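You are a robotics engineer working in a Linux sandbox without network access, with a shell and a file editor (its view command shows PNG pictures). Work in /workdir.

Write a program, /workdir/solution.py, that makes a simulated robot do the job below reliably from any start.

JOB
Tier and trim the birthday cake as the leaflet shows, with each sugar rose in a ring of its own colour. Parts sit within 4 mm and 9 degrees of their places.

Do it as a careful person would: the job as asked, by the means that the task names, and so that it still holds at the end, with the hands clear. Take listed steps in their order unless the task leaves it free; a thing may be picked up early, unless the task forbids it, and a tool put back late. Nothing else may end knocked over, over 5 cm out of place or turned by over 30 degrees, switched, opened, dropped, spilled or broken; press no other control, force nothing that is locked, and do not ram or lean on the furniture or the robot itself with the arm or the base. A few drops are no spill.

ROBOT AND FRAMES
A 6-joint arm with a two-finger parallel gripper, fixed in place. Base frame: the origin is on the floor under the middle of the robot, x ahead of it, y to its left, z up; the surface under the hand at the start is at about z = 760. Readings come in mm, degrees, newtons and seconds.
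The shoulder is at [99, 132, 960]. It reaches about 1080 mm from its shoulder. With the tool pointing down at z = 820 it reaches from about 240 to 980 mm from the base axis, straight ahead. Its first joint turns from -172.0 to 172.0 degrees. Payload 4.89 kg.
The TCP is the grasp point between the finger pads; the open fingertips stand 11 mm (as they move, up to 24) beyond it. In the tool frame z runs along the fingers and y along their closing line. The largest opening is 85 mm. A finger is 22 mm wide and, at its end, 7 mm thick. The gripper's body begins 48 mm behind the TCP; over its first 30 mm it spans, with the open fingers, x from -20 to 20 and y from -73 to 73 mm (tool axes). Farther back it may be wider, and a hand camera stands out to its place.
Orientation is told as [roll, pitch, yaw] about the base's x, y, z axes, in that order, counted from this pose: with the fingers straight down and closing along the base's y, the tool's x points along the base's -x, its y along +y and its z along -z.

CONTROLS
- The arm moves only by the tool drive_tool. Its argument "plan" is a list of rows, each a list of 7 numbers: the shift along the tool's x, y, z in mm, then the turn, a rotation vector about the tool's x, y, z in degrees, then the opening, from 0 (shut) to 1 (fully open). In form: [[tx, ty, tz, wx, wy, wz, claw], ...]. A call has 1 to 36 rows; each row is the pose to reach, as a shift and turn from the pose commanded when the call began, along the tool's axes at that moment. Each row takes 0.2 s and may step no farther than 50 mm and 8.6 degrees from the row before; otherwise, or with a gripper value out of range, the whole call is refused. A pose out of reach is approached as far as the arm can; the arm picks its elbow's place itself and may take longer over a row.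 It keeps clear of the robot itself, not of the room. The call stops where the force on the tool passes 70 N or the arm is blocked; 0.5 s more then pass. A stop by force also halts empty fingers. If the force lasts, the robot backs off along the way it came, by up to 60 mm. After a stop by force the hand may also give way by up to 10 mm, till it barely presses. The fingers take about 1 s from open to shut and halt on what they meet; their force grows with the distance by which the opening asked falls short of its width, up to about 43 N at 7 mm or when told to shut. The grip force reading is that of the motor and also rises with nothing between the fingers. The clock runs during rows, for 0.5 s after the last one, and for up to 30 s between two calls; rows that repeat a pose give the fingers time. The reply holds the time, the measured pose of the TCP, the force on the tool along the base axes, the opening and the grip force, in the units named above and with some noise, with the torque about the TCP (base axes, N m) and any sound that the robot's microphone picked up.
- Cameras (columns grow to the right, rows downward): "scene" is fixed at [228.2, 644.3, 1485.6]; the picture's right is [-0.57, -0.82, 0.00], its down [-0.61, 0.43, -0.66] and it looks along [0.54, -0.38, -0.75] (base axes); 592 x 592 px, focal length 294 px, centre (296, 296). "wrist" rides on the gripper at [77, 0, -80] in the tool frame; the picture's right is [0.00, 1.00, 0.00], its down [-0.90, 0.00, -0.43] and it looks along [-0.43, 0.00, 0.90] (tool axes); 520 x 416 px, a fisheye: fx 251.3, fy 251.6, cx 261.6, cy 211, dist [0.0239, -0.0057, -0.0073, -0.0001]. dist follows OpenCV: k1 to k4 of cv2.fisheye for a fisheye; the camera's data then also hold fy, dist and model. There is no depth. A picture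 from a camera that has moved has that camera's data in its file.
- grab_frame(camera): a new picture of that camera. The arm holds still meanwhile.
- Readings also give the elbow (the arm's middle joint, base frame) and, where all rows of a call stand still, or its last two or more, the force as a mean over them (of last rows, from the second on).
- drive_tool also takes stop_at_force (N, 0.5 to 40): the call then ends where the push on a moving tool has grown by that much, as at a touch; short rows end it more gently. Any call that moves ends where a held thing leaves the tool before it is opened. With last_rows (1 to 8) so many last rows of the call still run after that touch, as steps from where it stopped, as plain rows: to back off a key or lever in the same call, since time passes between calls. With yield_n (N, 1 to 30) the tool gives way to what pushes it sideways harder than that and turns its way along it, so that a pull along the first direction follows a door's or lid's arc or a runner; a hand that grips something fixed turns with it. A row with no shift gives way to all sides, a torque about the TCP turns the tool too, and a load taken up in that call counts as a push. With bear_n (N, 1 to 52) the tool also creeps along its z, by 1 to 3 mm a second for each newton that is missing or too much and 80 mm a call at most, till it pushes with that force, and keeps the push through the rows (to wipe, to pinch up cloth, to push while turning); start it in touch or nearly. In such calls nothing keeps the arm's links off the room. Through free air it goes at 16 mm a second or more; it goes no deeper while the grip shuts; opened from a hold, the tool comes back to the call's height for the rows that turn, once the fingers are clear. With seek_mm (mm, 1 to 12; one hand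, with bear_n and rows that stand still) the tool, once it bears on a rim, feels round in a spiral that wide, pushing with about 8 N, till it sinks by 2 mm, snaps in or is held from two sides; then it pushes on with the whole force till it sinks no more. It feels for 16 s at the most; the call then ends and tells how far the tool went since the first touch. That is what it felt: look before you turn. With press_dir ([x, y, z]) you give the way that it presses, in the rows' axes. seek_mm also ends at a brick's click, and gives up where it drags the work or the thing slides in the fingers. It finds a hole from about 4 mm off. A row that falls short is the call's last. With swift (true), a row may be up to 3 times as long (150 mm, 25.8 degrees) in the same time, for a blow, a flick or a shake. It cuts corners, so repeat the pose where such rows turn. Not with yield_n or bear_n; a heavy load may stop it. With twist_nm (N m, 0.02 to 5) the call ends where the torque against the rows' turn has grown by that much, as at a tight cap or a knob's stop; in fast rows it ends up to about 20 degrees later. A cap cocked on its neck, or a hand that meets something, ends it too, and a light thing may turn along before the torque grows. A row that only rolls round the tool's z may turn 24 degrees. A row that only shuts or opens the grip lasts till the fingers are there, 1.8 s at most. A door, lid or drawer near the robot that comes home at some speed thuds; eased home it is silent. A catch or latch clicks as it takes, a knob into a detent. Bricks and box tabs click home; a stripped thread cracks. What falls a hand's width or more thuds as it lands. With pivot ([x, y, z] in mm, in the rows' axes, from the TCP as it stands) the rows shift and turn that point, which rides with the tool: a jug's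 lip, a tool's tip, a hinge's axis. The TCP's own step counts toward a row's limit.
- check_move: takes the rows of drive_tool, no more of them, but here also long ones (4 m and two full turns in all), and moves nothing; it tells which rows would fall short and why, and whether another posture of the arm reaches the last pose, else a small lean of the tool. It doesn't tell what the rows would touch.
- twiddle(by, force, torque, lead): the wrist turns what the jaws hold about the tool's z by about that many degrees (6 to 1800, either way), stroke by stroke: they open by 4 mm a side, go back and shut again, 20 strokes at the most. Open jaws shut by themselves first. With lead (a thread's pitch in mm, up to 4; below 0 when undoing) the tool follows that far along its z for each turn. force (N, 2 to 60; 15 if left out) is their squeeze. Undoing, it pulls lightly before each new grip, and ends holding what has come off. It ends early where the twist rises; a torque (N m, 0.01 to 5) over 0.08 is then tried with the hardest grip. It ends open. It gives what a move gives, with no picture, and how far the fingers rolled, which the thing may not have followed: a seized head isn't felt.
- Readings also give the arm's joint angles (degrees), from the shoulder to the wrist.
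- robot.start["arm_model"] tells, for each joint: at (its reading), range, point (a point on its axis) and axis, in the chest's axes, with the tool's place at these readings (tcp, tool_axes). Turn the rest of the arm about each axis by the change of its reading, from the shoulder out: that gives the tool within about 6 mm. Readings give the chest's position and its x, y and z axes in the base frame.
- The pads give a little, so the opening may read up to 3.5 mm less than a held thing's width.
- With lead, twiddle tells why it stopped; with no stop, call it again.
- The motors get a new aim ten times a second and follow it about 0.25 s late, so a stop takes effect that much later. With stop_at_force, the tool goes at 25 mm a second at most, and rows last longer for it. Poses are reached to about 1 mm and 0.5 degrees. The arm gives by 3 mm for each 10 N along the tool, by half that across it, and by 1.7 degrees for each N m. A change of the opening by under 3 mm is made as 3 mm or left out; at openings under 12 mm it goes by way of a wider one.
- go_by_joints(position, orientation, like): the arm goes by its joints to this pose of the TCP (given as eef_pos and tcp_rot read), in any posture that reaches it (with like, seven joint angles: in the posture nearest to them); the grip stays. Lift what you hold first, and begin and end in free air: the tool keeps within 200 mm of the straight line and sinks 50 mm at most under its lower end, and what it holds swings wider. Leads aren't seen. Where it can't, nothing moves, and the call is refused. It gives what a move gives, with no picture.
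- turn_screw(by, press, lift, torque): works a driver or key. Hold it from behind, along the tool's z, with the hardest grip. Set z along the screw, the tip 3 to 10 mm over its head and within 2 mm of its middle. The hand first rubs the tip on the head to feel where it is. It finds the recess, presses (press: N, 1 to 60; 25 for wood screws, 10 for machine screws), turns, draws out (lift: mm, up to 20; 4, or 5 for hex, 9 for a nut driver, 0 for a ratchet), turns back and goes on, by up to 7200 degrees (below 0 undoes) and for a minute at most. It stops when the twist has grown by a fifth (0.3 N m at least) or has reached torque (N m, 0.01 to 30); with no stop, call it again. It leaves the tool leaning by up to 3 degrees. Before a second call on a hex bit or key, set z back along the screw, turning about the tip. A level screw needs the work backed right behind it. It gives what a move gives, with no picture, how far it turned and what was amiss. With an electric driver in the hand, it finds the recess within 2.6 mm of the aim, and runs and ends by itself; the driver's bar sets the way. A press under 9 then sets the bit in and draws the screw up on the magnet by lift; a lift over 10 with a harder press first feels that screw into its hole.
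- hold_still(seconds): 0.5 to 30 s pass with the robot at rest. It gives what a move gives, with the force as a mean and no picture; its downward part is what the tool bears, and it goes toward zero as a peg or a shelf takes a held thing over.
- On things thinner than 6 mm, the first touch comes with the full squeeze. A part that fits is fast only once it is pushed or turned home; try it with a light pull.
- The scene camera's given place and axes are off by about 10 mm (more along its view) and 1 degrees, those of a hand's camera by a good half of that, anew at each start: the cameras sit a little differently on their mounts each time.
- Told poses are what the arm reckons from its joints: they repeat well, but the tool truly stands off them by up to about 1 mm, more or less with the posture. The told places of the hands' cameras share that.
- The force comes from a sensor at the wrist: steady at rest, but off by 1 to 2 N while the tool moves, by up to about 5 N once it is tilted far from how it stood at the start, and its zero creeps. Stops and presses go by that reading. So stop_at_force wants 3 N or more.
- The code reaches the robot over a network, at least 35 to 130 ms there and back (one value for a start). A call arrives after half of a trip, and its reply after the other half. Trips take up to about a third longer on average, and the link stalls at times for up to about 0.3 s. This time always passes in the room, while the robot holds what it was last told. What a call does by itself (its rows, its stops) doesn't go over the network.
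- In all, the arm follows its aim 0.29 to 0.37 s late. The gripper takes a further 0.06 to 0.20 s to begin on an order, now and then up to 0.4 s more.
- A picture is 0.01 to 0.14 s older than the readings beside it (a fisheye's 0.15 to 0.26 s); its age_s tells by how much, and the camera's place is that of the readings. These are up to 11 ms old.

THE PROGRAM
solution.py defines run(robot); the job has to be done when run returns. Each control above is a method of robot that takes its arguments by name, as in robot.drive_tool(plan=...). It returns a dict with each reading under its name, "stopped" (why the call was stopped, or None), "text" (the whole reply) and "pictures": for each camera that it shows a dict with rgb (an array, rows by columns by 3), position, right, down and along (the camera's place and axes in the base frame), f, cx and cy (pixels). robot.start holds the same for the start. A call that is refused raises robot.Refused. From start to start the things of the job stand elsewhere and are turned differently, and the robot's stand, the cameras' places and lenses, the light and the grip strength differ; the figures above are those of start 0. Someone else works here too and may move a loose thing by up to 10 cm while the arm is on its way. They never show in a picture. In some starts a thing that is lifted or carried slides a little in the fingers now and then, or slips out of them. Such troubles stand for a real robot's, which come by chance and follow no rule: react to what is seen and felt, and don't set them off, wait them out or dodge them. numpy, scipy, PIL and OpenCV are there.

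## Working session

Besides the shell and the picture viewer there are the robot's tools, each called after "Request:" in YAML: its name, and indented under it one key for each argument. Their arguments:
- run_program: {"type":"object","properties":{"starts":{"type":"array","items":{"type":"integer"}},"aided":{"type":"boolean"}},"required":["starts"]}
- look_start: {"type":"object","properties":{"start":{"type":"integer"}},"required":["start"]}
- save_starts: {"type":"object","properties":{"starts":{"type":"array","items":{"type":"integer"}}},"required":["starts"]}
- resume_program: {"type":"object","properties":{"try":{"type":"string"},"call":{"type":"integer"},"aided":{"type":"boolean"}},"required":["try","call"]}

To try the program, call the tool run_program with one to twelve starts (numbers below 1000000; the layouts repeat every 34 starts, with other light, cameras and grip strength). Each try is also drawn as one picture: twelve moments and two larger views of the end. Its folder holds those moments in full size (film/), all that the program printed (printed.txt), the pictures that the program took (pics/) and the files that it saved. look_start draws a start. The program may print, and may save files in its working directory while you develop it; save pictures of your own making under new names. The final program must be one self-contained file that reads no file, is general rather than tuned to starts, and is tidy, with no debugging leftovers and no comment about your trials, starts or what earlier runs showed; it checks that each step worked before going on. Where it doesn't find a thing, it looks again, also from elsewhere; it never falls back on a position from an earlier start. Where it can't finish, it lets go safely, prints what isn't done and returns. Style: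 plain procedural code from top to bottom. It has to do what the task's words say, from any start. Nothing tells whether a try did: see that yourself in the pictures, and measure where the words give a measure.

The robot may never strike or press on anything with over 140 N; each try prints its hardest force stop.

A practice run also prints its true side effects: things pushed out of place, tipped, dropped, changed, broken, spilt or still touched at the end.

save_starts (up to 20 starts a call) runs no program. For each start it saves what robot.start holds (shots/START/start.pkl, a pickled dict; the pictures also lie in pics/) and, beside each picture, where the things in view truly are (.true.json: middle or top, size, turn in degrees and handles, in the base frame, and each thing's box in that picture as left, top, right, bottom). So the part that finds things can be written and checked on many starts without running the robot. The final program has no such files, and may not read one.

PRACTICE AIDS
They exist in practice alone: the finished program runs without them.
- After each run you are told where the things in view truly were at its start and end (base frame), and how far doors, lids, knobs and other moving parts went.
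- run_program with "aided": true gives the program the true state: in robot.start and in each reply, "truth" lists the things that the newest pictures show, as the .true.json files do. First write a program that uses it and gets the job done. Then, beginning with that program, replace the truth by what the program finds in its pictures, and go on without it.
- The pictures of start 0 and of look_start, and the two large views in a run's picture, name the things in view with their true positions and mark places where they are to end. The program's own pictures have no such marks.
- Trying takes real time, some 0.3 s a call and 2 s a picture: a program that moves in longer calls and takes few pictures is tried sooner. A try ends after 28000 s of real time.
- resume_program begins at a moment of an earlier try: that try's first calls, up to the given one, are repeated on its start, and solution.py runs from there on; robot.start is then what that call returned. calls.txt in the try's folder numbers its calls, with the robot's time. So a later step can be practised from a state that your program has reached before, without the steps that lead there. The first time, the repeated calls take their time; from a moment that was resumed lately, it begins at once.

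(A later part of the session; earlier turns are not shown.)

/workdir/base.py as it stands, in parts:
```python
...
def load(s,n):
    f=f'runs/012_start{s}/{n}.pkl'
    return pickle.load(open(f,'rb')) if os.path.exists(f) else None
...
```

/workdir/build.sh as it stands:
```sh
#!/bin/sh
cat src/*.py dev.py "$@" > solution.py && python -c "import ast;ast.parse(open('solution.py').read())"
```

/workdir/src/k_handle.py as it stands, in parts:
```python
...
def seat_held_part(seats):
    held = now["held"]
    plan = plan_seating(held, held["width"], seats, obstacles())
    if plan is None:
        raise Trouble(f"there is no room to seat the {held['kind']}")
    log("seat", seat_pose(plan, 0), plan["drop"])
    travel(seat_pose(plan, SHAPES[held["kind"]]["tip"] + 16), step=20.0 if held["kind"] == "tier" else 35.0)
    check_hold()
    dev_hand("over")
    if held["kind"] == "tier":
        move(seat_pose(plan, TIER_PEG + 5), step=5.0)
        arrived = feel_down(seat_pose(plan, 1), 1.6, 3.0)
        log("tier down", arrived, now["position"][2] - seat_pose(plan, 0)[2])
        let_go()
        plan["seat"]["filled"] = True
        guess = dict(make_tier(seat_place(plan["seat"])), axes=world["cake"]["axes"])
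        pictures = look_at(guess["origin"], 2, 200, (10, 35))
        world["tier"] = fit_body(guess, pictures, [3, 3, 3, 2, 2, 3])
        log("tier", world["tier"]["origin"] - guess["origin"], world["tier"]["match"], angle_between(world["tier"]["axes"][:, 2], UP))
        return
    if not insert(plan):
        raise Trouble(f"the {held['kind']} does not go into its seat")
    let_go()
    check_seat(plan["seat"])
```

```bash
cd /workdir; grep -v '  pic' runs/013_start0/log.txt | cut -c1-200
```

```text
24 calibrated [-2.4, 1.4, -4.1, 0.1, 0.6, -0.1] [669.9, 339.3, 848.0]
43 survey ['bb', 'cb', 'cb', 'cb', 'cb', 'ry', 'rp', 'ry', 'rp', 'rp', 'ry', 'ry', 'rp']
64 == rose pink [-143.6, -320.6, 14.3] [-1.0, 0.03, -0.07] 0.81 0.82 grip [-1.5, 30.0] 27.2 -63.9 2.42 True
69 hover 0.54 0.54 57 [-0.0, -0.1, 0.1]
76 grip 27.2 41.8 [-0.2, 0.2, -0.1]
78 HAND lifted rose tool off [0.6, -0.2, 0.1] tilt 93.9 94 w 27.2 41.6
78 seat [619.9, 276.3, 870.6, 0.0, -63.9] 1.5
84 HAND over rose tool off [-0.1, -0.6, 0.5] tilt 0.11 0 w 27.2 41.5
90 insert 0 True 1.49 [0.1, 0.4, -0.5] None
97 locate cake [0.0, 0.0, 0.0] 0.99
97 seated [0.1, -0.6, -1.6] 0.88
105 == rose pink [25.4, -300.3, 24.0] [0.0, 0.0, 1.0] 0.93 0.02 grip [-90.0, 0.0] 27.2 0.0 4.5 True
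110 hover 0.84 0.86 50 [0.1, -0.2, -0.1]
116 grip 27.2 41.6 [-0.1, -0.6, 0.5]
119 HAND lifted rose tool off [-1.3, 0.2, -0.1] tilt 0.0 0 w 27.2 41.5
119 seat [734.2, 401.7, 871.7, -90.0, 0.0] 3.5
124 HAND over rose tool off [-1.5, 0.9, -0.0] tilt 0.0 0 w 27.2 41.8
130 insert 0 True 3.76 [-0.2, -0.4, 0.0] None
135 locate cake [-0.2, -0.1, 0.0] 0.99
135 seated [-0.4, -0.4, -2.2] 0.89
142 == rose pink [-42.5, -263.0, 29.1] [0.0, 0.0, 1.0] 0.94 0.26 grip [-165.0, 0.0] 27.2 0.0 4.81 True
147 hover 0.88 0.88 57 [-0.0, -0.2, -0.2]
153 grip 26.4 36.4 [-0.1, 0.4, 0.3]
156 HAND lifted rose tool off [-0.5, 0.9, 0.2] tilt 0.0 0 w 26.4 36.6
156 seat [732.8, 275.0, 876.5, -150.0, 0.0] 1.5
160 HAND over rose tool off [-0.8, 0.9, 0.1] tilt 0.14 0 w 26.4 37.0
166 insert 0 True 1.28 [-0.1, 0.6, -0.3] None
172 locate cake [0.3, 0.2, 0.0] 0.98
172 seated [0.1, -0.4, -1.8] 0.89
178 == rose pink [-97.0, -208.3, 29.5] [0.0, 0.0, 1.0] 0.94 0.35 grip [-75.0, 0.0] 27.2 0.0 5.17 True
182 hover 0.88 0.88 57 [0.1, -0.1, 0.2]
188 grip 26.4 33.6 [0.2, -0.4, -0.0]
191 HAND lifted rose tool off [-1.2, 0.2, 0.8] tilt 0.0 0 w 26.4 33.6
191 seat [607.0, 403.2, 876.2, -75.0, 0.0] 1.5
195 HAND over rose tool off [-1.5, 0.2, 0.9] tilt 0.0 0 w 26.4 33.8
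201 insert 0 True 1.28 [0.8, 0.1, -0.0] None
207 locate cake [-0.3, -0.2, 0.0] 0.98
207 seated [0.4, -0.1, -2.2] 0.89
214 == rose yellow [-98.9, -370.5, 29.1] [0.0, 0.0, 1.0] 0.94 0.23 grip [-150.0, 0.0] 27.2 0.0 4.84 True
218 hover 0.86 0.86 50 [-0.1, -0.2, -0.1]
224 grip 27.2 41.6 [0.2, -0.2, 0.7]
227 HAND lifted rose tool off [-0.4, 0.1, -0.5] tilt 0.0 0 w 27.2 41.8
227 seat [759.8, 338.3, 876.9, -150.0, 0.2] 1.5
232 HAND over rose tool off [0.3, 1.4, 0.6] tilt 0.2 0 w 27.2 41.8
238 insert 0 True 1.69 [-0.2, 0.3, -0.1] None
244 locate cake [0.2, 0.1, 0.0] 0.98
244 seated [-0.1, -0.7, -2.1] 0.88
251 == rose yellow [-42.1, -209.3, 29.0] [0.0, 0.0, 1.0] 0.94 0.32 grip [-75.0, 0.0] 27.2 0.0 4.71 True
254 hover 0.88 0.88 57 [0.1, 0.1, 0.0]
260 grip 26.4 36.7 [0.0, -0.1, 0.2]
263 HAND lifted rose tool off [-1.1, -0.4, 0.1] tilt 0.0 0 w 26.4 37.3
263 seat [670.8, 429.2, 876.4, -75.0, -0.1] 1.5
268 HAND over rose tool off [-1.1, 0.2, 0.4] tilt 0.0 0 w 26.4 37.8
275 insert 0 True 1.42 [-0.2, 0.0, -0.6] None
280 locate cake [-0.3, 0.2, 0.0] 0.98
280 seated [0.2, -0.2, -2.1] 0.9
288 == rose yellow [26.9, -372.7, 24.5] [0.0, 0.0, 1.0] 0.94 0.12 grip [-150.0, 0.0] 27.2 0.0 12.0 True
292 hover 0.83 0.85 51 [-0.0, 0.2, -0.2]
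298 grip 26.4 33.2 [0.3, 0.1, -0.1]
301 HAND lifted rose tool off [-0.1, 0.8, 0.7] tilt 0.0 0 w 26.4 33.6
301 seat [668.9, 249.7, 871.1, -150.0, 0.0] 3.5
304 HAND over rose tool off [0.2, 0.7, 0.9] tilt 0.1 0 w 26.4 33.3
310 insert 0 True 3.28 [0.0, -0.4, -0.4] None
316 locate cake [0.4, -0.4, 0.0] 0.97
316 seated [-0.9, 0.2, -0.9] 0.9
323 == rose yellow [-43.3, -317.3, 28.6] [0.0, 0.0, 1.0] 0.94 0.27 grip [-75.0, 0.0] 27.2 0.0 4.29 True
326 hover 0.88 0.88 58 [0.2, -0.2, 0.1]
332 grip 26.4 37.6 [-0.2, 0.4, 0.1]
335 HAND lifted rose tool off [-0.6, -0.4, -0.3] tilt 0.57 0 w 26.4 37.4
335 seat [579.8, 340.4, 876.3, -75.0, 0.1] 1.5
340 HAND over rose tool off [-0.4, -0.2, 0.0] tilt 0.41 0 w 26.4 37.5
346 insert 0 True 1.78 [0.8, 0.2, -0.4] None
352 locate cake [-0.2, 0.3, 0.0] 0.95
352 seated [-0.5, -0.2, -1.0] 0.62
366 == pillar pale [96.8, 203.9, 56.4] [0.0, 0.0, 1.0] 0.65 None grip [-45.0, 20.0] 23.3 20.0 10.57 True
369 hover 0.43 0.44 135 [-1.0, 0.7, 0.9]
375 grip 22.8 41.6 [0.2, -0.1, 0.3]
378 HAND lifted pillar tool off [-1.4, 0.5, 2.4] tilt 0.0 0 w 22.8 41.9
378 seat [700.9, 373.2, 901.6, -45.0, 20.2] 1.5
382 HAND over pillar tool off [-1.6, -0.4, 2.8] tilt 0.28 0 w 22.8 41.4
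390 insert 0 True 1.23 [-0.6, -0.2, 0.0] None
396 locate cake [-0.2, -0.3, 0.0] 0.91
396 seated [-1.0, 0.8, 0.9] 0.65
403 == pillar pale [98.2, 371.6, 56.4] [0.0, 0.0, 1.0] 0.74 None grip [60.0, 30.0] 23.3 30.0 9.13 True
405 hover 0.53 0.54 139 [-0.1, -0.2, 0.4]
412 grip 23.6 42.1 [0.2, 0.0, 0.3]
414 HAND lifted pillar tool off [0.5, -2.2, 1.9] tilt 0.0 0 w 23.6 41.6
414 seat [635.5, 368.8, 901.0, 60.0, 30.1] 1.5
420 HAND over pillar tool off [0.0, -0.7, 1.6] tilt 0.4 1 w 23.6 41.8
428 insert 0 True 1.51 [0.8, -0.0, 0.5] None
434 locate cake [0.2, -0.1, 0.0] 0.86
434 seated [-0.9, -1.2, 1.4] 0.73
440 == pillar pale [97.6, 259.8, 56.2] [0.0, 0.0, 1.0] 0.83 None grip [0.0, 20.0] 23.3 20.0 12.0 True
443 hover 0.35 0.37 145 [-0.1, -0.0, 0.2]
449 grip 23.6 41.8 [-0.3, -0.1, 0.0]
452 HAND lifted pillar tool off [-0.2, -0.8, 0.9] tilt 0.0 0 w 23.6 42.3
452 seat [634.0, 306.8, 901.3, 0.0, 19.9] 1.5
458 HAND over pillar tool off [-0.1, -0.7, 1.3] tilt 0.35 1 w 23.6 42.3
466 insert 0 True 0.9 [0.0, -0.8, 0.2] None
472 locate cake [-0.3, 0.3, 0.0] 0.97
472 seated [-1.4, 0.3, 0.8] 0.57
479 == pillar pale [98.0, 316.2, 56.2] [0.0, 0.0, 1.0] 0.86 None grip [60.0, 20.0] 23.3 20.0 12.0 True
481 hover 0.55 0.57 144 [-0.2, -0.3, 0.3]
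487 grip 23.6 42.1 [-0.1, 0.3, -0.0]
490 HAND lifted pillar tool off [0.3, -1.9, 1.9] tilt 0.0 0 w 23.6 42.1
490 seat [700.4, 304.2, 901.2, 60.0, 19.9] 1.5
496 HAND over pillar tool off [1.0, -0.8, 1.5] tilt 0.47 0 w 23.6 41.7
504 insert 0 True 1.76 [0.0, -0.7, 0.4] None
510 locate cake [0.1, -0.5, 0.0] 0.86
510 seated [-0.9, -0.7, 1.0] 0.65
517 == tier white [-114.4, 293.3, 68.1] [-0.01, -0.0, 1.0] 0.94 None grip [-51.1, 0.0] 16.0 -0.17 12.0 True
520 hover 0.94 0.94 135 [-0.1, -0.1, 0.2]
528 squeeze 12.0 8.7 13.2
534 squeeze 12.73 4.6 14.0
538 squeeze 12.1 8.8 13.2
543 squeeze 12.87 4.8 14.0
547 grip 13.6 9.1 [-0.0, -0.2, 0.4]
550 HAND lifted tier tool off [-0.9, -0.1, 0.4] tilt 0.4 0 w 13.2 8.1
550 seat [669.4, 338.6, 986.4, -90.7, -0.1] 1.5
557 HAND over tier tool off [-0.7, 0.9, 0.1] tilt 0.35 0 w 13.2 8.5
562 tier down False 6.5
572 tier [0.3, -0.0, -1.0] 0.99 0.24
580 == bell brass [195.2, -364.7, -1.2] [0.0, 0.0, 1.0] 0.88 None grip [-75.0, 0.0] 28.4 0.0 5.41 True
583 hover 0.61 0.61 61 [0.2, -0.1, -0.0]
589 grip 28.8 42.3 [-0.1, 0.1, 0.3]
592 HAND lifted bell tool off [-1.4, -0.1, -0.4] tilt 0.0 0 w 28.8 42.0
592 seat [669.7, 338.8, 991.8, -75.0, -0.1] 1.5
592 SETBACK there is no clear way
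592 HAND setback bell tool off [-1.4, -0.1, -0.4] tilt 0.0 0 w 28.8 42.0
```

```bash
cd /workdir; for s in 2 5 11; do echo S$s; grep -E 'squeeze|tier|lay|SETBACK|bell|False' runs/013_start$s/log.txt | cut -c1-170; grep 'HAND over' runs/013_start$s/log.txt | cut -d' ' -f4,7-9,11,12 | tr '\n' ';'; echo; done; cat runs/013_start0/calls.txt | tail -5; ls runs/013_start0 | grep -v pkl
```

```text
S2
57 == rose pink [-136.3, -224.4, 17.1] [1.0, 0.03, -0.03] 0.91 0.71 grip [1.9, -5.0] 27.2 86.45 1.67 False
71 lay [615.9, -191.4, 793.0, 0.0, -3.4] 0.0
249 == rose yellow [-189.0, -401.2, 20.0] [0.61, 0.19, -0.77] 0.79 0.52 grip [17.3, -10.0] 27.2 130.31 4.76 False
263 lay [609.5, -191.7, 786.9, 15.0, 40.6] 0.0
583 == tier white [-41.8, 269.7, 68.5] [-0.0, -0.01, 1.0] 0.95 None grip [89.3, 0.0] 16.0 -0.3 12.0 True
594 squeeze 12.0 7.8 13.1
596 HAND lifted tier tool off [1.7, -0.3, -0.3] tilt 0.3 0 w 13.1 7.4
603 HAND over tier tool off [0.9, -0.2, -0.5] tilt 0.19 0 w 13.1 7.5
607 tier down False 7.95
617 tier [-0.2, -0.7, -0.5] 0.99 0.27
642 == bell brass [36.0, -345.8, 2.1] [0.0, 0.0, 1.0] 0.92 None grip [0.0, 0.0] 28.4 0.0 10.22 True
654 HAND lifted bell tool off [1.1, -0.3, -1.7] tilt 0.0 0 w 28.3 36.4
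654 SETBACK there is no clear way
654 HAND setback bell tool off [1.1, -0.3, -1.7] tilt 0.0 0 w 28.3 36.4
rose [1.0, -0.2, -0.7] 0.37 2;rose [0.4, 0.4, 0.3] 0.22 0;rose [0.5, -0.1, -1.1] 0.14 0;rose [0.3, 0.6, -1.2] 0.1 0;rose [0.3, -0.4, 0.6] 0.29 1;rose [0.5, 0.5, 0.3] 0.51 0;rose [0.8, 0.0, -0.8] 0.41 0;rose [0.8, 0.1, -1.4] 0.51 1;pillar [-0.6, -0.4, 0.9] 0.31 0;pillar [-0.3, 0.1, 0.8] 0.51 1;pillar [-0.4, 0.5, 0.6] 0.35 0;pillar [0.2, -0.1, 0.7] 0.0 0;tier [0.9, -0.2, -0.5] 0.19 0;
S5
58 == rose pink [-161.0, -414.4, 19.0] [0.0, 0.01, -1.0] 0.69 0.72 grip [45.0, 30.0] 6.3 -150.44 12.0 False
71 lay [695.4, -308.2, 784.6, 60.0, -60.6] 0.0
252 == rose yellow [-177.7, -293.6, 18.9] [0.08, 0.65, -0.75] 0.88 0.47 grip [-97.0, 5.0] 27.2 -133.98 4.69 False
268 lay [680.9, -335.2, 787.2, -90.0, -44.1] 0.0
472 insert 0 False 48.74 [-0.7, -0.0, 0.3] stopped in row 7: the force on the tool changed by as much as was asked; the commanded pose now lies on the row's line, as far 
478 insert 3 False 41.44 [-0.1, 0.1, 0.5] stopped in row 14: the force on the tool changed by as much as was asked; the commanded pose now lies on the row's line, as far 
484 insert -3 False 48.54 [-0.7, 0.5, 1.2] stopped in row 8: the force on the tool changed by as much as was asked; the commanded pose now lies on the row's line, as far 
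492 insert 6 False 18.44 [0.1, 1.2, -1.3] stopped in row 22: the force on the tool changed by as much as was asked; the commanded pose now lies on the row's line, as far 
493 insert 6 False 17.04 [-0.7, 0.9, -1.0] stopped in row 4: the force on the tool changed by as much as was asked; the commanded pose now lies on the row's line, as far 
495 insert 6 False 16.84 [-0.5, 1.3, -0.5] stopped in row 5: the force on the tool changed by as much as was asked; the commanded pose now lies on the row's line, as far 
496 insert 6 False 15.34 [1.0, 1.1, -3.1] stopped in row 5: the force on the tool changed by as much as was asked; the commanded pose now lies on the row's line, as far a
632 == tier white [-77.7, 352.4, 67.8] [-0.0, 0.0, 1.0] 0.99 None grip [30.9, 0.0] 16.0 -0.1 12.0 True
643 squeeze 12.0 5.7 13.6
646 HAND lifted tier tool off [-1.3, -0.0, -0.3] tilt 0.07 0 w 13.6 6.2
653 HAND over tier tool off [-1.0, 0.4, -0.9] tilt 0.42 0 w 13.6 6.1
658 tier down True 1.11
668 tier [0.2, -0.0, -1.0] 0.99 0.11
676 == bell brass [49.1, -300.3, 2.6] [0.0, 0.0, 1.0] 0.9 None grip [15.0, 0.0] 28.4 0.0 9.65 True
688 HAND lifted bell tool off [-0.2, 0.4, -1.4] tilt 0.1 0 w 28.8 34.7
688 SETBACK there is no clear way
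688 HAND setback bell tool off [-0.2, 0.4, -1.4] tilt 0.1 0 w 28.8 34.7
rose [0.4, 0.4, 0.4] 0.08 4;rose [-0.3, -0.1, -0.8] 0.32 0;rose [-0.3, 0.4, 0.3] 0.5 1;rose [-0.0, -0.3, -0.2] 0.0 0;rose [1.5, 0.6, -0.2] 0.31 0;rose [-0.4, -0.5, 1.0] 0.5 1;rose [0.2, 0.1, 0.1] 0.51 1;rose [0.2, -0.1, 0.2] 0.0 0;pillar [2.5, 0.3, -0.1] 0.0 3;pillar [0.5, 0.1, 1.3] 0.43 0;pillar [0.7, -0.9, 0.6] 0.27 1;pillar [-1.0, 0.4, 2.6] 0.35 0;tier [-1.0, 0.4, -0.9] 0.42 0;
S11
57 == rose pink [201.4, -386.9, 19.3] [-0.0, -0.0, -1.0] 0.76 0.48 grip [60.0, 30.0] 6.3 -149.77 12.0 False
68 lay [554.0, -309.3, 784.7, 60.0, -59.5] 0.0
117 insert 0 False 12.43 [0.5, -0.5, -0.1] stopped in row 14: the force on the tool changed by as much as was asked; the commanded pose now lies on the row's line, as far
239 == rose yellow [-144.6, -263.9, 13.7] [-0.99, -0.04, -0.17] 0.88 0.82 grip [2.1, -10.0] 27.2 -109.51 2.32 False
253 lay [529.8, -334.1, 789.6, 0.0, -19.6] 0.0
274 == rose yellow [-138.7, -391.5, 17.0] [1.0, -0.08, -0.02] 0.81 0.66 grip [-4.3, 25.0] 6.3 116.01 2.18 False
287 lay [595.0, -404.1, 789.8, 0.0, 26.0] 0.0
331 insert 0 False 18.2 [-0.6, 0.3, -0.0] stopped in row 9: the force on the tool changed by as much as was asked; the commanded pose now lies on the row's line, as far a
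336 insert 3 False 18.0 [-0.3, 0.0, -0.3] stopped in row 9: the force on the tool changed by as much as was asked; the commanded pose now lies on the row's line, as far a
627 == tier white [-78.2, 348.5, 67.9] [0.0, -0.0, 1.0] 0.99 None grip [135.1, 0.0] 16.0 -0.27 12.0 True
637 squeeze 12.0 4.9 14.4
641 squeeze 11.47 4.9 14.1
645 squeeze 10.93 5.5 14.1
648 HAND lifted tier tool off [-0.2, 0.2, -1.5] tilt 0.63 1 w 13.6 5.6
655 HAND over tier tool off [-0.4, 0.1, -1.0] tilt 0.18 0 w 13.6 5.7
660 tier down True 1.1
670 tier [-0.7, 0.6, -1.0] 0.99 0.17
677 == bell brass [24.8, -290.6, 2.4] [0.0, 0.0, 1.0] 0.94 None grip [90.0, 0.0] 28.4 0.0 4.66 True
689 HAND lifted bell tool off [-0.5, -0.2, -1.3] tilt 0.5 0 w 28.8 16.9
689 SETBACK there is no clear way
689 HAND setback bell tool off [-0.5, -0.2, -1.3] tilt 0.5 0 w 28.8 16.9
rose [2.5, -0.9, -1.0] 0.44 2;rose [0.6, -1.1, -0.2] 0.1 0;rose [0.3, 0.0, -0.2] 0.41 0;rose [1.0, -1.1, -0.7] 0.0 0;rose [-1.5, 1.4, 0.3] 0.21 7;rose [-1.5, -0.7, -1.4] 0.08 3;rose [0.4, -0.4, -0.7] 0.1 1;rose [0.4, 1.1, 0.2] 0.32 1;pillar [0.9, 1.0, -0.6] 0.0 0;pillar [-0.2, 0.5, 0.9] 0.4 0;pillar [-0.4, 0.1, 1.1] 0.39 1;pillar [-1.1, 0.3, 1.4] 0.1 0;tier [-0.4, 0.1, -1.0] 0.18 0;
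299 587.4 s drive_tool
300 589.4 s drive_tool
301 592.3 s drive_tool
302 592.3 s grab_frame
303 592.5 s grab_frame
calls.txt
film
film.png
log.txt
pics
printed.txt
solution.py
```

```bash
cd /workdir; cat > trk.py <<'E'
import sys,glob,pickle,numpy as np
# trk.py rundir... : jumps of things in the truth lists
for d in sys.argv[1:]:
    last={}
    for f in sorted(glob.glob(d+'/p[0-9]*.pkl')):
        p=pickle.load(open(f,'rb'))
        for t in p['truth'] or []:
            n=t['name']; c=np.array(t.get('centre',t.get('top')),float)
            if n in last:
                c0,f0,h0=last[n]; dist=np.linalg.norm(c-c0)
                near=np.linalg.norm(c-p['pose'][:3])<70 and p['held'] is not None
                if dist>3 and not near and not h0: print(d[-8:],n,f0,f[-8:-4],c0.round().tolist(),(c-c0).round().tolist(),t.get('tilt'))
            last[n]=(c,f[-8:-4],np.linalg.norm(c-p['pose'][:3])<70 and p['held'] is not None)
E
python -c "
import pickle
p=pickle.load(open('runs/013_start0/p008.pkl','rb'))
for t in p['truth']: print(t)
" | cut -c1-220 | head -30; python trk.py runs/013_start* | head -40
```

```text
{'name': 'bottom cake tier', 'centre': [670.0, 337.0, 803.0], 'size': [257.0, 259.0, 87.0], 'yaw': -91.0, 'tilt': 0, 'foot_top_z': [760.0, 847.0]}
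{'name': 'sugar rose', 'centre': [573.0, 130.0, 789.0], 'size': [28.0, 28.0, 40.0], 'yaw': -91.0, 'tilt': 0, 'foot_top_z': [769.0, 810.0]}
{'name': 'sugar rose', 'centre': [526.0, 18.0, 775.0], 'size': [28.0, 28.0, 40.0], 'yaw': 85.0, 'tilt': 94, 'foot_top_z': [754.0, 795.0]}
{'name': 'sugar rose', 'centre': [627.0, 75.0, 789.0], 'size': [28.0, 28.0, 40.0], 'yaw': -91.0, 'tilt': 0, 'foot_top_z': [769.0, 810.0]}
{'name': 'sugar rose', 'centre': [695.0, 38.0, 784.0], 'size': [28.0, 28.0, 40.0], 'yaw': 26.0, 'tilt': 0, 'foot_top_z': [764.0, 805.0]}
{'name': 'sugar rose', 'centre': [697.0, -34.0, 784.0], 'size': [28.0, 28.0, 40.0], 'yaw': -76.0, 'tilt': 0, 'foot_top_z': [764.0, 805.0]}
{'name': 'sugar rose', 'centre': [571.0, -32.0, 789.0], 'size': [28.0, 28.0, 40.0], 'yaw': -91.0, 'tilt': 0, 'foot_top_z': [769.0, 810.0]}
{'name': 'sugar rose', 'centre': [628.0, 129.0, 789.0], 'size': [28.0, 28.0, 40.0], 'yaw': -91.0, 'tilt': 0, 'foot_top_z': [769.0, 810.0]}
{'name': 'sugar rose', 'centre': [626.0, 21.0, 789.0], 'size': [28.0, 28.0, 40.0], 'yaw': -91.0, 'tilt': 0, 'foot_top_z': [769.0, 810.0]}
{'name': 'cake pillar', 'centre': [770.0, 710.0, 819.0], 'size': [24.0, 24.0, 105.0], 'yaw': -91.0, 'tilt': 0, 'foot_top_z': [767.0, 872.0]}
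{'name': 'cake pillar', 'centre': [769.0, 654.0, 819.0], 'size': [24.0, 24.0, 105.0], 'yaw': -91.0, 'tilt': 0, 'foot_top_z': [767.0, 872.0]}
{'name': 'cake pillar', 'centre': [768.0, 598.0, 819.0], 'size': [24.0, 24.0, 105.0], 'yaw': -91.0, 'tilt': 0, 'foot_top_z': [767.0, 872.0]}
{'name': 'cake pillar', 'centre': [768.0, 542.0, 819.0], 'size': [24.0, 24.0, 105.0], 'yaw': -91.0, 'tilt': 0, 'foot_top_z': [767.0, 872.0]}
{'name': 'top cake tier', 'centre': [556.0, 632.0, 812.0], 'size': [135.0, 135.0, 96.0], 'yaw': 129.0, 'tilt': 0, 'foot_top_z': [764.0, 860.0]}
{'name': 'cake bell', 'centre': [865.0, -27.0, 785.0], 'size': [38.0, 38.0, 51.0], 'yaw': 19.0, 'tilt': 0, 'foot_top_z': [760.0, 811.0]}
{'name': 'cake candle', 'centre': [763.0, 128.0, 807.0], 'size': [15.0, 14.0, 78.0], 'yaw': -91.0, 'tilt': 0, 'foot_top_z': [768.0, 846.0]}
3_start0 sugar rose p001 p001 [573.0, 130.0, 789.0] [-47.0, -112.0, -14.0] 94
3_start0 sugar rose p001 p001 [526.0, 18.0, 775.0] [101.0, 57.0, 14.0] 0
3_start0 sugar rose p001 p001 [627.0, 75.0, 789.0] [68.0, -37.0, -5.0] 0
3_start0 sugar rose p001 p001 [695.0, 38.0, 784.0] [2.0, -72.0, 0.0] 0
3_start0 sugar rose p001 p001 [697.0, -34.0, 784.0] [-126.0, 2.0, 5.0] 0
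3_start0 sugar rose p001 p001 [571.0, -32.0, 789.0] [57.0, 161.0, 0.0] 0
3_start0 sugar rose p001 p001 [628.0, 129.0, 789.0] [-2.0, -108.0, 0.0] 0
3_start0 cake pillar p001 p001 [770.0, 710.0, 819.0] [-1.0, -56.0, 0.0] 0
3_start0 cake pillar p001 p001 [769.0, 654.0, 819.0] [-1.0, -56.0, 0.0] 0
3_start0 cake pillar p001 p001 [768.0, 598.0, 819.0] [0.0, -56.0, 0.0] 0
3_start0 sugar rose p001 p002 [626.0, 21.0, 789.0] [-53.0, 109.0, 0.0] 0
3_start0 sugar rose p002 p002 [573.0, 130.0, 789.0] [-47.0, -112.0, -14.0] 94
3_start0 sugar rose p002 p002 [526.0, 18.0, 775.0] [101.0, 57.0, 14.0] 0
3_start0 sugar rose p002 p002 [627.0, 75.0, 789.0] [68.0, -37.0, -5.0] 0
3_start0 sugar rose p002 p002 [695.0, 38.0, 784.0] [2.0, -72.0, 0.0] 0
3_start0 sugar rose p002 p002 [697.0, -34.0, 784.0] [-126.0, 2.0, 5.0] 0
3_start0 sugar rose p002 p002 [571.0, -32.0, 789.0] [57.0, 161.0, 0.0] 0
3_start0 sugar rose p002 p002 [628.0, 129.0, 789.0] [-2.0, -108.0, 0.0] 0
3_start0 cake pillar p001 p002 [768.0, 542.0, 819.0] [2.0, 168.0, 0.0] 0
3_start0 cake pillar p002 p002 [770.0, 710.0, 819.0] [-1.0, -56.0, 0.0] 0
3_start0 cake pillar p002 p002 [769.0, 654.0, 819.0] [-1.0, -56.0, 0.0] 0
3_start0 cake pillar p002 p002 [768.0, 598.0, 819.0] [0.0, -56.0, 0.0] 0
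3_start0 sugar rose p002 p003 [626.0, 21.0, 789.0] [-53.0, 109.0, 0.0] 0
3_start0 sugar rose p003 p003 [573.0, 130.0, 789.0] [-47.0, -112.0, -14.0] 94
3_start0 sugar rose p003 p003 [526.0, 18.0, 775.0] [101.0, 57.0, 14.0] 0
3_start0 sugar rose p003 p003 [627.0, 75.0, 789.0] [68.0, -37.0, -5.0] 0
3_start0 sugar rose p003 p003 [695.0, 38.0, 784.0] [2.0, -72.0, 0.0] 0
3_start0 sugar rose p003 p003 [697.0, -34.0, 784.0] [-126.0, 2.0, 5.0] 0
3_start0 sugar rose p003 p003 [571.0, -32.0, 789.0] [57.0, 161.0, 0.0] 0
3_start0 sugar rose p003 p003 [628.0, 129.0, 789.0] [-2.0, -108.0, 0.0] 0
3_start0 cake pillar p002 p003 [768.0, 542.0, 819.0] [2.0, 168.0, 0.0] 0
3_start0 cake pillar p003 p003 [770.0, 710.0, 819.0] [-1.0, -56.0, 0.0] 0
3_start0 cake pillar p003 p003 [769.0, 654.0, 819.0] [-1.0, -56.0, 0.0] 0
3_start0 cake pillar p003 p003 [768.0, 598.0, 819.0] [0.0, -56.0, 0.0] 0
3_start0 sugar rose p003 p004 [626.0, 21.0, 789.0] [-53.0, 109.0, 0.0] 0
3_start0 sugar rose p004 p004 [573.0, 130.0, 789.0] [-47.0, -112.0, -14.0] 94
3_start0 sugar rose p004 p004 [526.0, 18.0, 775.0] [101.0, 57.0, 14.0] 0
3_start0 sugar rose p004 p004 [627.0, 75.0, 789.0] [68.0, -37.0, -5.0] 0
3_start0 sugar rose p004 p004 [695.0, 38.0, 784.0] [2.0, -72.0, 0.0] 0
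3_start0 sugar rose p004 p004 [697.0, -34.0, 784.0] [-126.0, 2.0, 5.0] 0Traceback (most recent call last):
  File "/workdir/trk.py", line 12, in <module>
    if dist>3 and not near and not h0: print(d[-8:],n,f0,f[-8:-4],c0.round().tolist(),(c-c0).round().tolist(),t.get('tilt'))
                                       ~~~~~^^^^^^^^^^^^^^^^^^^^^^^^^^^^^^^^^^^^^^^^^^^^^^^^^^^^^^^^^^^^^^^^^^^^^^^^^^^^^^^^
BrokenPipeError: [Errno 32] Broken pipe
```

View /workdir/runs/013_start5/film.png

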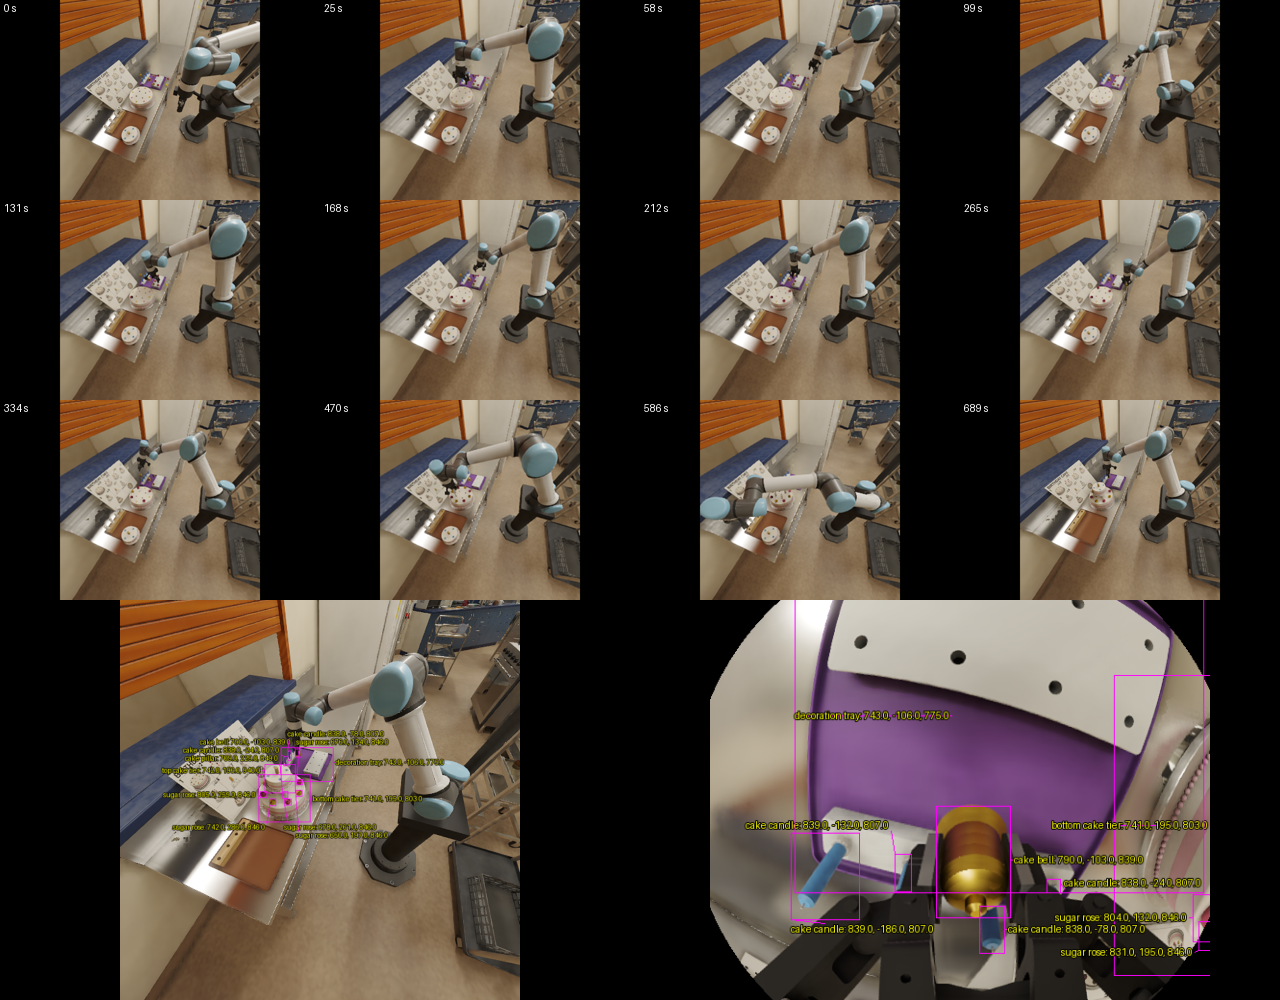

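```bash
cd /workdir; cat > trk.py <<'E'
import sys,glob,pickle,numpy as np
# trk.py rundir... : things that turn up at new places (not held, not seated)
for d in sys.argv[1:]:
    seen=[]
    for k,f in enumerate(sorted(glob.glob(d+'/p[0-9]*.pkl'))):
        p=pickle.load(open(f,'rb'))
        cake=[c for n,c in seen if 'bottom' in n]
        for t in p['truth'] or []:
            n=t['name']; c=np.array(t.get('centre',t.get('top')),float)
            if p['held'] is not None and np.linalg.norm(c-p['pose'][:3])<70 and p['held']['kind'] in n: continue
            if any(n==m and np.linalg.norm(c-e)<2.5 for m,e in seen): continue
            first=not any(n==m for m,e in seen) or (k<10 and sum(n==m for m,e in seen)<(8 if 'rose' in n else 4 if 'pillar' in n or 'candle' in n else 1))
            seen.append((n,c))
            seated=cake and np.hypot(*(c-cake[-1])[:2])<100 and t['tilt']<4 and any(w in n and abs(c[2]-z)<1.5 for w,z in dict(rose=846,pillar=849,top=940,bell=981,candle=979).items())
            if not first and not seated: print(d[-11:],f[-8:-4],n,c.round().tolist(),'tilt',t.get('tilt'),'yaw',t.get('yaw'))
E
python trk.py runs/013_start* | head -30
sed -i 's/SHAPES\[held\["kind"\]\]\["tip"\] + 16/SHAPES[held["kind"]]["tip"] + 25/' src/k_handle.py; ./build.sh
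```

```text
013_start11 p017 sugar rose [538.0, -331.0, 773.0] tilt 88 yaw 147.0
013_start11 p052 sugar rose [620.0, -402.0, 773.0] tilt 88 yaw 89.0
/013_start2 p017 sugar rose [609.0, -191.0, 773.0] tilt 88 yaw -89.0
/013_start5 p017 sugar rose [681.0, -332.0, 773.0] tilt 88 yaw 149.0
/013_start5 p047 sugar rose [680.0, -335.0, 773.0] tilt 88 yaw 178.0
```

Request:
run_program:
  starts: [1,3,4,6,7,8]
  aided: true

```text
start 1: the program ran to its end; ended at 792 s after 394 calls; force stops 0; side effects: none; picture: runs/014_start1/film.png
truly, at the start (base frame, mm): bottom cake tier middle [600.0, 337.0, 803.0], turned -91.0 degrees; sugar rose middle [502.0, 130.0, 789.0], turned -91.0 degrees; sugar rose middle [501.0, 22.0, 789.0], turned -91.0 degrees; sugar rose middle [648.0, -47.0, 784.0], turned 87.0 degrees; sugar rose middle [783.0, 38.0, 780.0], turned 142.0 degrees; sugar rose middle [501.0, 76.0, 789.0], turned -91.0 degrees; sugar rose middle [457.0, -7.0, 792.0], turned 89.0 degrees; sugar rose middle [557.0, 129.0, 789.0], turned -91.0 degrees; sugar rose middle [725.0, -10.0, 784.0], turned 80.0 degrees; cake pillar middle [699.0, 710.0, 819.0], turned -91.0 degrees; cake pillar middle [698.0, 654.0, 819.0], turned -91.0 degrees; cake pillar middle [698.0, 598.0, 819.0], turned -91.0 degrees; cake pillar middle [697.0, 542.0, 819.0], turned -91.0 degrees; top cake tier middle [523.0, 676.0, 812.0], turned -81.0 degrees; cake bell middle [627.0, -11.0, 789.0], turned -153.0 degrees; cake candle middle [692.0, 127.0, 807.0], turned -91.0 degrees
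truly, at the end (base frame, mm): bottom cake tier middle [600.0, 337.0, 803.0], turned -91.0 degrees; sugar rose middle [664.0, 401.0, 846.0], turned -90.0 degrees; sugar rose middle [535.0, 275.0, 846.0], turned -91.0 degrees; sugar rose middle [537.0, 403.0, 846.0], turned 144.0 degrees; sugar rose middle [598.0, 247.0, 846.0], turned -90.0 degrees; sugar rose middle [510.0, 339.0, 846.0], turned 93.0 degrees; sugar rose middle [600.0, 429.0, 846.0], turned -92.0 degrees; cake pillar middle [567.0, 370.0, 849.0], turned -90.0 degrees; cake pillar middle [566.0, 307.0, 849.0], turned -91.0 degrees; top cake tier middle [599.0, 337.0, 940.0], turned -91.0 degrees; cake bell middle [599.0, 337.0, 981.0], turned -151.0 degrees; cake candle middle [627.0, 309.0, 979.0], turned -118.0 degrees; cake candle middle [629.0, 366.0, 979.0], turned -149.0 degrees; cake candle middle [569.0, 310.0, 979.0], turned -79.0 degrees; cake candle middle [571.0, 368.0, 979.0], turned -86.0 degrees; cake leaflet middle [869.0, 334.0, 893.0], turned -91.0 degrees
The cake is tiered and trimmed.

start 3: the program ran to its end; ended at 813 s after 402 calls; force stops 0; side effects: none; picture: runs/014_start3/film.png
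truly, at the start (base frame, mm): bottom cake tier middle [670.0, 195.0, 803.0], turned -91.0 degrees; sugar rose middle [573.0, -12.0, 789.0], turned -91.0 degrees; sugar rose middle [533.0, -146.0, 777.0], turned -88.0 degrees; sugar rose middle [627.0, -66.0, 789.0], turned -91.0 degrees; sugar rose middle [817.0, -157.0, 780.0], turned -155.0 degrees; sugar rose middle [524.0, -61.0, 780.0], turned -119.0 degrees; sugar rose middle [667.0, -181.0, 784.0], turned 156.0 degrees; sugar rose middle [628.0, -12.0, 789.0], turned -91.0 degrees; sugar rose middle [866.0, -110.0, 780.0], turned -62.0 degrees; cake pillar middle [770.0, 569.0, 819.0], turned -91.0 degrees; cake pillar middle [769.0, 513.0, 819.0], turned -91.0 degrees; cake pillar middle [768.0, 457.0, 819.0], turned -91.0 degrees; cake pillar middle [766.0, 401.0, 819.0], turned -91.0 degrees; top cake tier middle [628.0, 467.0, 812.0], turned -91.0 degrees; cake bell middle [716.0, -143.0, 789.0], turned 58.0 degrees; cake candle middle [763.0, -14.0, 807.0], turned -91.0 degrees
truly, at the end (base frame, mm): bottom cake tier middle [670.0, 195.0, 803.0], turned -91.0 degrees; sugar rose middle [606.0, 134.0, 846.0], turned -91.0 degrees; sugar rose middle [734.0, 260.0, 846.0], turned -45.0 degrees; sugar rose middle [733.0, 132.0, 846.0], turned -91.0 degrees; sugar rose middle [608.0, 261.0, 846.0], turned -157.0 degrees; sugar rose middle [672.0, 288.0, 846.0], turned -118.0 degrees; sugar rose middle [581.0, 197.0, 846.0], turned 157.0 degrees; sugar rose middle [669.0, 107.0, 846.0], turned -91.0 degrees; sugar rose middle [760.0, 195.0, 846.0], turned -61.0 degrees; cake pillar middle [639.0, 230.0, 849.0], turned -90.0 degrees; top cake tier middle [670.0, 197.0, 940.0], turned 179.0 degrees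; cake bell middle [670.0, 197.0, 981.0], turned 59.0 degrees; cake candle middle [641.0, 168.0, 979.0], turned -63.0 degrees; cake candle middle [699.0, 168.0, 979.0], turned -59.0 degrees; cake candle middle [642.0, 226.0, 979.0], turned -10.0 degrees; cake candle middle [699.0, 226.0, 979.0], turned -98.0 degrees
Setback: the rose has been moved.
The cake is tiered and trimmed.

start 4: the program ran to its end; ended at 799 s after 403 calls; force stops 0; side effects: none; picture: runs/014_start4/film.png
truly, at the start (base frame, mm): bottom cake tier middle [706.0, 301.0, 803.0], turned -91.0 degrees; sugar rose middle [606.0, 89.0, 789.0], turned -90.0 degrees; sugar rose middle [519.0, -4.0, 780.0], turned -168.0 degrees; sugar rose middle [880.0, 24.0, 780.0], turned 32.0 degrees; sugar rose middle [660.0, -73.0, 789.0], turned -90.0 degrees; sugar rose middle [547.0, 54.0, 780.0], turned 163.0 degrees; sugar rose middle [544.0, -52.0, 780.0], turned -160.0 degrees; sugar rose middle [661.0, 89.0, 789.0], turned -90.0 degrees; sugar rose middle [852.0, -65.0, 780.0], turned 19.0 degrees; cake pillar middle [805.0, 675.0, 819.0], turned -91.0 degrees; cake pillar middle [805.0, 619.0, 819.0], turned -91.0 degrees; cake pillar middle [804.0, 563.0, 819.0], turned -91.0 degrees; cake pillar middle [803.0, 507.0, 819.0], turned -91.0 degrees; top cake tier middle [664.0, 572.0, 812.0], turned -91.0 degrees; cake bell middle [728.0, 8.0, 789.0], turned -90.0 degrees; cake candle middle [796.0, 89.0, 807.0], turned -90.0 degrees
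truly, at the end (base frame, mm): bottom cake tier middle [706.0, 301.0, 803.0], turned -91.0 degrees; sugar rose middle [642.0, 240.0, 846.0], turned -90.0 degrees; sugar rose middle [771.0, 364.0, 846.0], turned -112.0 degrees; sugar rose middle [643.0, 367.0, 846.0], turned 29.0 degrees; sugar rose middle [616.0, 305.0, 846.0], turned -166.0 degrees; sugar rose middle [706.0, 392.0, 846.0], turned -90.0 degrees; sugar rose middle [796.0, 302.0, 846.0], turned 14.0 degrees; cake pillar middle [674.0, 335.0, 849.0], turned -92.0 degrees; top cake tier middle [706.0, 302.0, 940.0], turned -91.0 degrees; cake bell middle [705.0, 303.0, 981.0], turned -75.0 degrees; cake candle middle [734.0, 273.0, 979.0], turned -32.0 degrees; cake candle middle [735.0, 331.0, 979.0], turned -149.0 degrees; cake candle middle [677.0, 331.0, 979.0], turned -80.0 degrees; cake candle middle [677.0, 273.0, 979.0], turned -95.0 degrees; cake leaflet middle [975.0, 299.0, 893.0], turned -91.0 degrees; pillar tray middle [709.0, 592.0, 779.0], turned -91.0 degrees
Setback: the rose is not where it was.
The cake is tiered and trimmed.

start 6: the program ran to its end; ended at 796 s after 415 calls; force stops 0; side effects: tc top broken; picture: runs/014_start6/film.png
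truly, at the start (base frame, mm): bottom cake tier middle [635.0, 301.0, 803.0], turned -91.0 degrees; sugar rose middle [537.0, 86.0, 789.0], turned -92.0 degrees; sugar rose middle [532.0, -22.0, 789.0], turned -92.0 degrees; sugar rose middle [589.0, 30.0, 789.0], turned -92.0 degrees; sugar rose middle [469.0, -72.0, 780.0], turned -73.0 degrees; sugar rose middle [534.0, 32.0, 789.0], turned -92.0 degrees; sugar rose middle [783.0, 43.0, 780.0], turned -63.0 degrees; sugar rose middle [592.0, 84.0, 789.0], turned -92.0 degrees; sugar rose middle [650.0, -32.0, 784.0], turned -109.0 degrees; cake pillar middle [734.0, 675.0, 819.0], turned -91.0 degrees; cake pillar middle [734.0, 619.0, 819.0], turned -91.0 degrees; cake pillar middle [733.0, 563.0, 819.0], turned -91.0 degrees; cake pillar middle [732.0, 507.0, 819.0], turned -91.0 degrees; top cake tier middle [517.0, 627.0, 811.0], turned 96.0 degrees; cake bell middle [811.0, -36.0, 785.0], turned -40.0 degrees; cake candle middle [727.0, 78.0, 807.0], turned -92.0 degrees
truly, at the end (base frame, mm): bottom cake tier middle [635.0, 301.0, 803.0], turned -91.0 degrees; sugar rose middle [572.0, 366.0, 846.0], turned -91.0 degrees; sugar rose middle [570.0, 240.0, 846.0], turned -91.0 degrees; sugar rose middle [698.0, 239.0, 846.0], turned -93.0 degrees; sugar rose middle [699.0, 365.0, 846.0], turned 16.0 degrees; sugar rose middle [544.0, 303.0, 846.0], turned -91.0 degrees; sugar rose middle [725.0, 302.0, 846.0], turned -63.0 degrees; sugar rose middle [636.0, 393.0, 846.0], turned -94.0 degrees; sugar rose middle [635.0, 213.0, 846.0], turned -106.0 degrees; cake pillar middle [603.0, 335.0, 850.0], turned -90.0 degrees; cake pillar middle [667.0, 271.0, 850.0], turned -91.0 degrees; cake pillar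 middle [602.0, 271.0, 850.0], turned -91.0 degrees; top cake tier middle [635.0, 304.0, 940.0], turned 89.0 degrees; cake bell middle [635.0, 304.0, 982.0], turned -38.0 degrees; cake candle middle [663.0, 276.0, 979.0], turned -33.0 degrees; cake candle middle [664.0, 330.0, 979.0], turned -152.0 degrees
Setback: the tier is not where it was.
Setback: the tier is not where it was.
Setback: the tier is not where it was.
Setback: the tier is not where it was.
Stopped: the tier is not where it was.
The cake is tiered and trimmed.

start 7: the program ran to its end; ended at 806 s after 409 calls; force stops 0; side effects: none; picture: runs/014_start7/film.png
truly, at the start (base frame, mm): bottom cake tier middle [635.0, 160.0, 803.0], turned -91.0 degrees; sugar rose middle [535.0, -43.0, 789.0], turned -92.0 degrees; sugar rose middle [491.0, -171.0, 777.0], turned -123.0 degrees; sugar rose middle [822.0, -133.0, 780.0], turned 50.0 degrees; sugar rose middle [630.0, -215.0, 784.0], turned -128.0 degrees; sugar rose middle [498.0, -98.0, 784.0], turned 63.0 degrees; sugar rose middle [529.0, -204.0, 789.0], turned -92.0 degrees; sugar rose middle [590.0, -45.0, 789.0], turned -92.0 degrees; sugar rose middle [586.0, -153.0, 789.0], turned -92.0 degrees; cake pillar middle [734.0, 534.0, 819.0], turned -91.0 degrees; cake pillar middle [734.0, 478.0, 819.0], turned -91.0 degrees; cake pillar middle [733.0, 422.0, 819.0], turned -91.0 degrees; cake pillar middle [732.0, 366.0, 819.0], turned -91.0 degrees; top cake tier middle [565.0, 498.0, 812.0], turned 37.0 degrees; cake bell middle [665.0, -171.0, 789.0], turned 34.0 degrees; cake candle middle [723.0, -104.0, 807.0], turned -92.0 degrees
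truly, at the end (base frame, mm): bottom cake tier middle [635.0, 160.0, 803.0], turned -91.0 degrees; sugar rose middle [570.0, 98.0, 846.0], turned -90.0 degrees; sugar rose middle [572.0, 226.0, 846.0], turned -135.0 degrees; sugar rose middle [700.0, 224.0, 846.0], turned 51.0 degrees; sugar rose middle [698.0, 96.0, 846.0], turned -126.0 degrees; sugar rose middle [635.0, 71.0, 846.0], turned 75.0 degrees; sugar rose middle [636.0, 251.0, 846.0], turned -88.0 degrees; sugar rose middle [725.0, 160.0, 846.0], turned -93.0 degrees; sugar rose middle [546.0, 162.0, 846.0], turned -94.0 degrees; cake pillar middle [603.0, 194.0, 849.0], turned -91.0 degrees; cake pillar middle [667.0, 129.0, 849.0], turned -90.0 degrees; top cake tier middle [636.0, 162.0, 940.0], turned -1.0 degrees; cake bell middle [635.0, 162.0, 981.0], turned 32.0 degrees; cake candle middle [665.0, 190.0, 979.0], turned -30.0 degrees; cake candle middle [664.0, 132.0, 979.0], turned -117.0 degrees; cake candle middle [607.0, 133.0, 979.0], turned -77.0 degrees
truly, parts that move: grocery carton left bottom flap turns from 90 (shut) to 0 (open) degrees: 0 at the start, 0 to 0 on the way, 0 at the end; grocery carton back bottom flap turns from 90 (shut) to 0 (open) degrees: 0 at the start, 0 to 0 on the way, 0 at the end; grocery carton front bottom flap turns from 90 (shut) to 0 (open) degrees: 0 at the start, 0 to 0 on the way, 0 at the end
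Setback: there is no room to grip the rose.
Setback: there is no room to grip the rose.
The cake is tiered and trimmed.

start 8: the program ran to its end; ended at 267 s after 135 calls; force stops 0; side effects: none; picture: runs/014_start8/film.png
truly, at the start (base frame, mm): bottom cake tier middle [564.0, 301.0, 803.0], turned -91.0 degrees; sugar rose middle [474.0, 95.0, 789.0], turned -93.0 degrees; sugar rose middle [438.0, 2.0, 784.0], turned 28.0 degrees; sugar rose middle [526.0, 38.0, 789.0], turned -93.0 degrees; sugar rose middle [607.0, -66.0, 784.0], turned -157.0 degrees; sugar rose middle [471.0, 41.0, 789.0], turned -93.0 degrees; sugar rose middle [776.0, 15.0, 780.0], turned -81.0 degrees; sugar rose middle [529.0, 92.0, 789.0], turned -93.0 degrees; sugar rose middle [523.0, -16.0, 789.0], turned -93.0 degrees; cake pillar middle [664.0, 675.0, 819.0], turned -91.0 degrees; cake pillar middle [663.0, 619.0, 819.0], turned -91.0 degrees; cake pillar middle [662.0, 563.0, 819.0], turned -91.0 degrees; cake pillar middle [662.0, 507.0, 819.0], turned -91.0 degrees; top cake tier middle [507.0, 650.0, 812.0], turned 15.0 degrees; cake bell middle [592.0, 8.0, 789.0], turned -93.0 degrees; cake candle middle [664.0, 85.0, 807.0], turned -93.0 degrees
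truly, at the end (base frame, mm): bottom cake tier middle [564.0, 301.0, 803.0], turned -91.0 degrees; sugar rose middle [501.0, 368.0, 846.0], turned -94.0 degrees; sugar rose middle [627.0, 239.0, 846.0], turned 30.0 degrees; sugar rose middle [628.0, 365.0, 846.0], turned -94.0 degrees; sugar rose middle [499.0, 241.0, 846.0], turned -160.0 degrees; sugar rose middle [471.0, 41.0, 789.0], turned -93.0 degrees; sugar rose middle [776.0, 15.0, 780.0], turned -81.0 degrees; sugar rose middle [529.0, 92.0, 789.0], turned -93.0 degrees; sugar rose middle [523.0, -16.0, 789.0], turned -93.0 degrees; cake pillar middle [664.0, 675.0, 819.0], turned -91.0 degrees; cake pillar middle [663.0, 619.0, 819.0], turned -91.0 degrees; cake pillar middle [662.0, 563.0, 819.0], turned -91.0 degrees; cake pillar middle [662.0, 507.0, 819.0], turned -91.0 degrees; top cake tier middle [507.0, 650.0, 812.0], turned 15.0 degrees; cake bell middle [592.0, 8.0, 789.0], turned -93.0 degrees; cake candle middle [664.0, 85.0, 807.0], turned -93.0 degrees
Setback: there is no room to grip the rose.
Setback: there is no room to grip the rose.
Setback: there is no room to grip the rose.
Setback: there is no room to grip the rose.
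Stopped: there is no room to grip the rose.
Not done: yellow roses, pillars, top tier, bell, candles.
```

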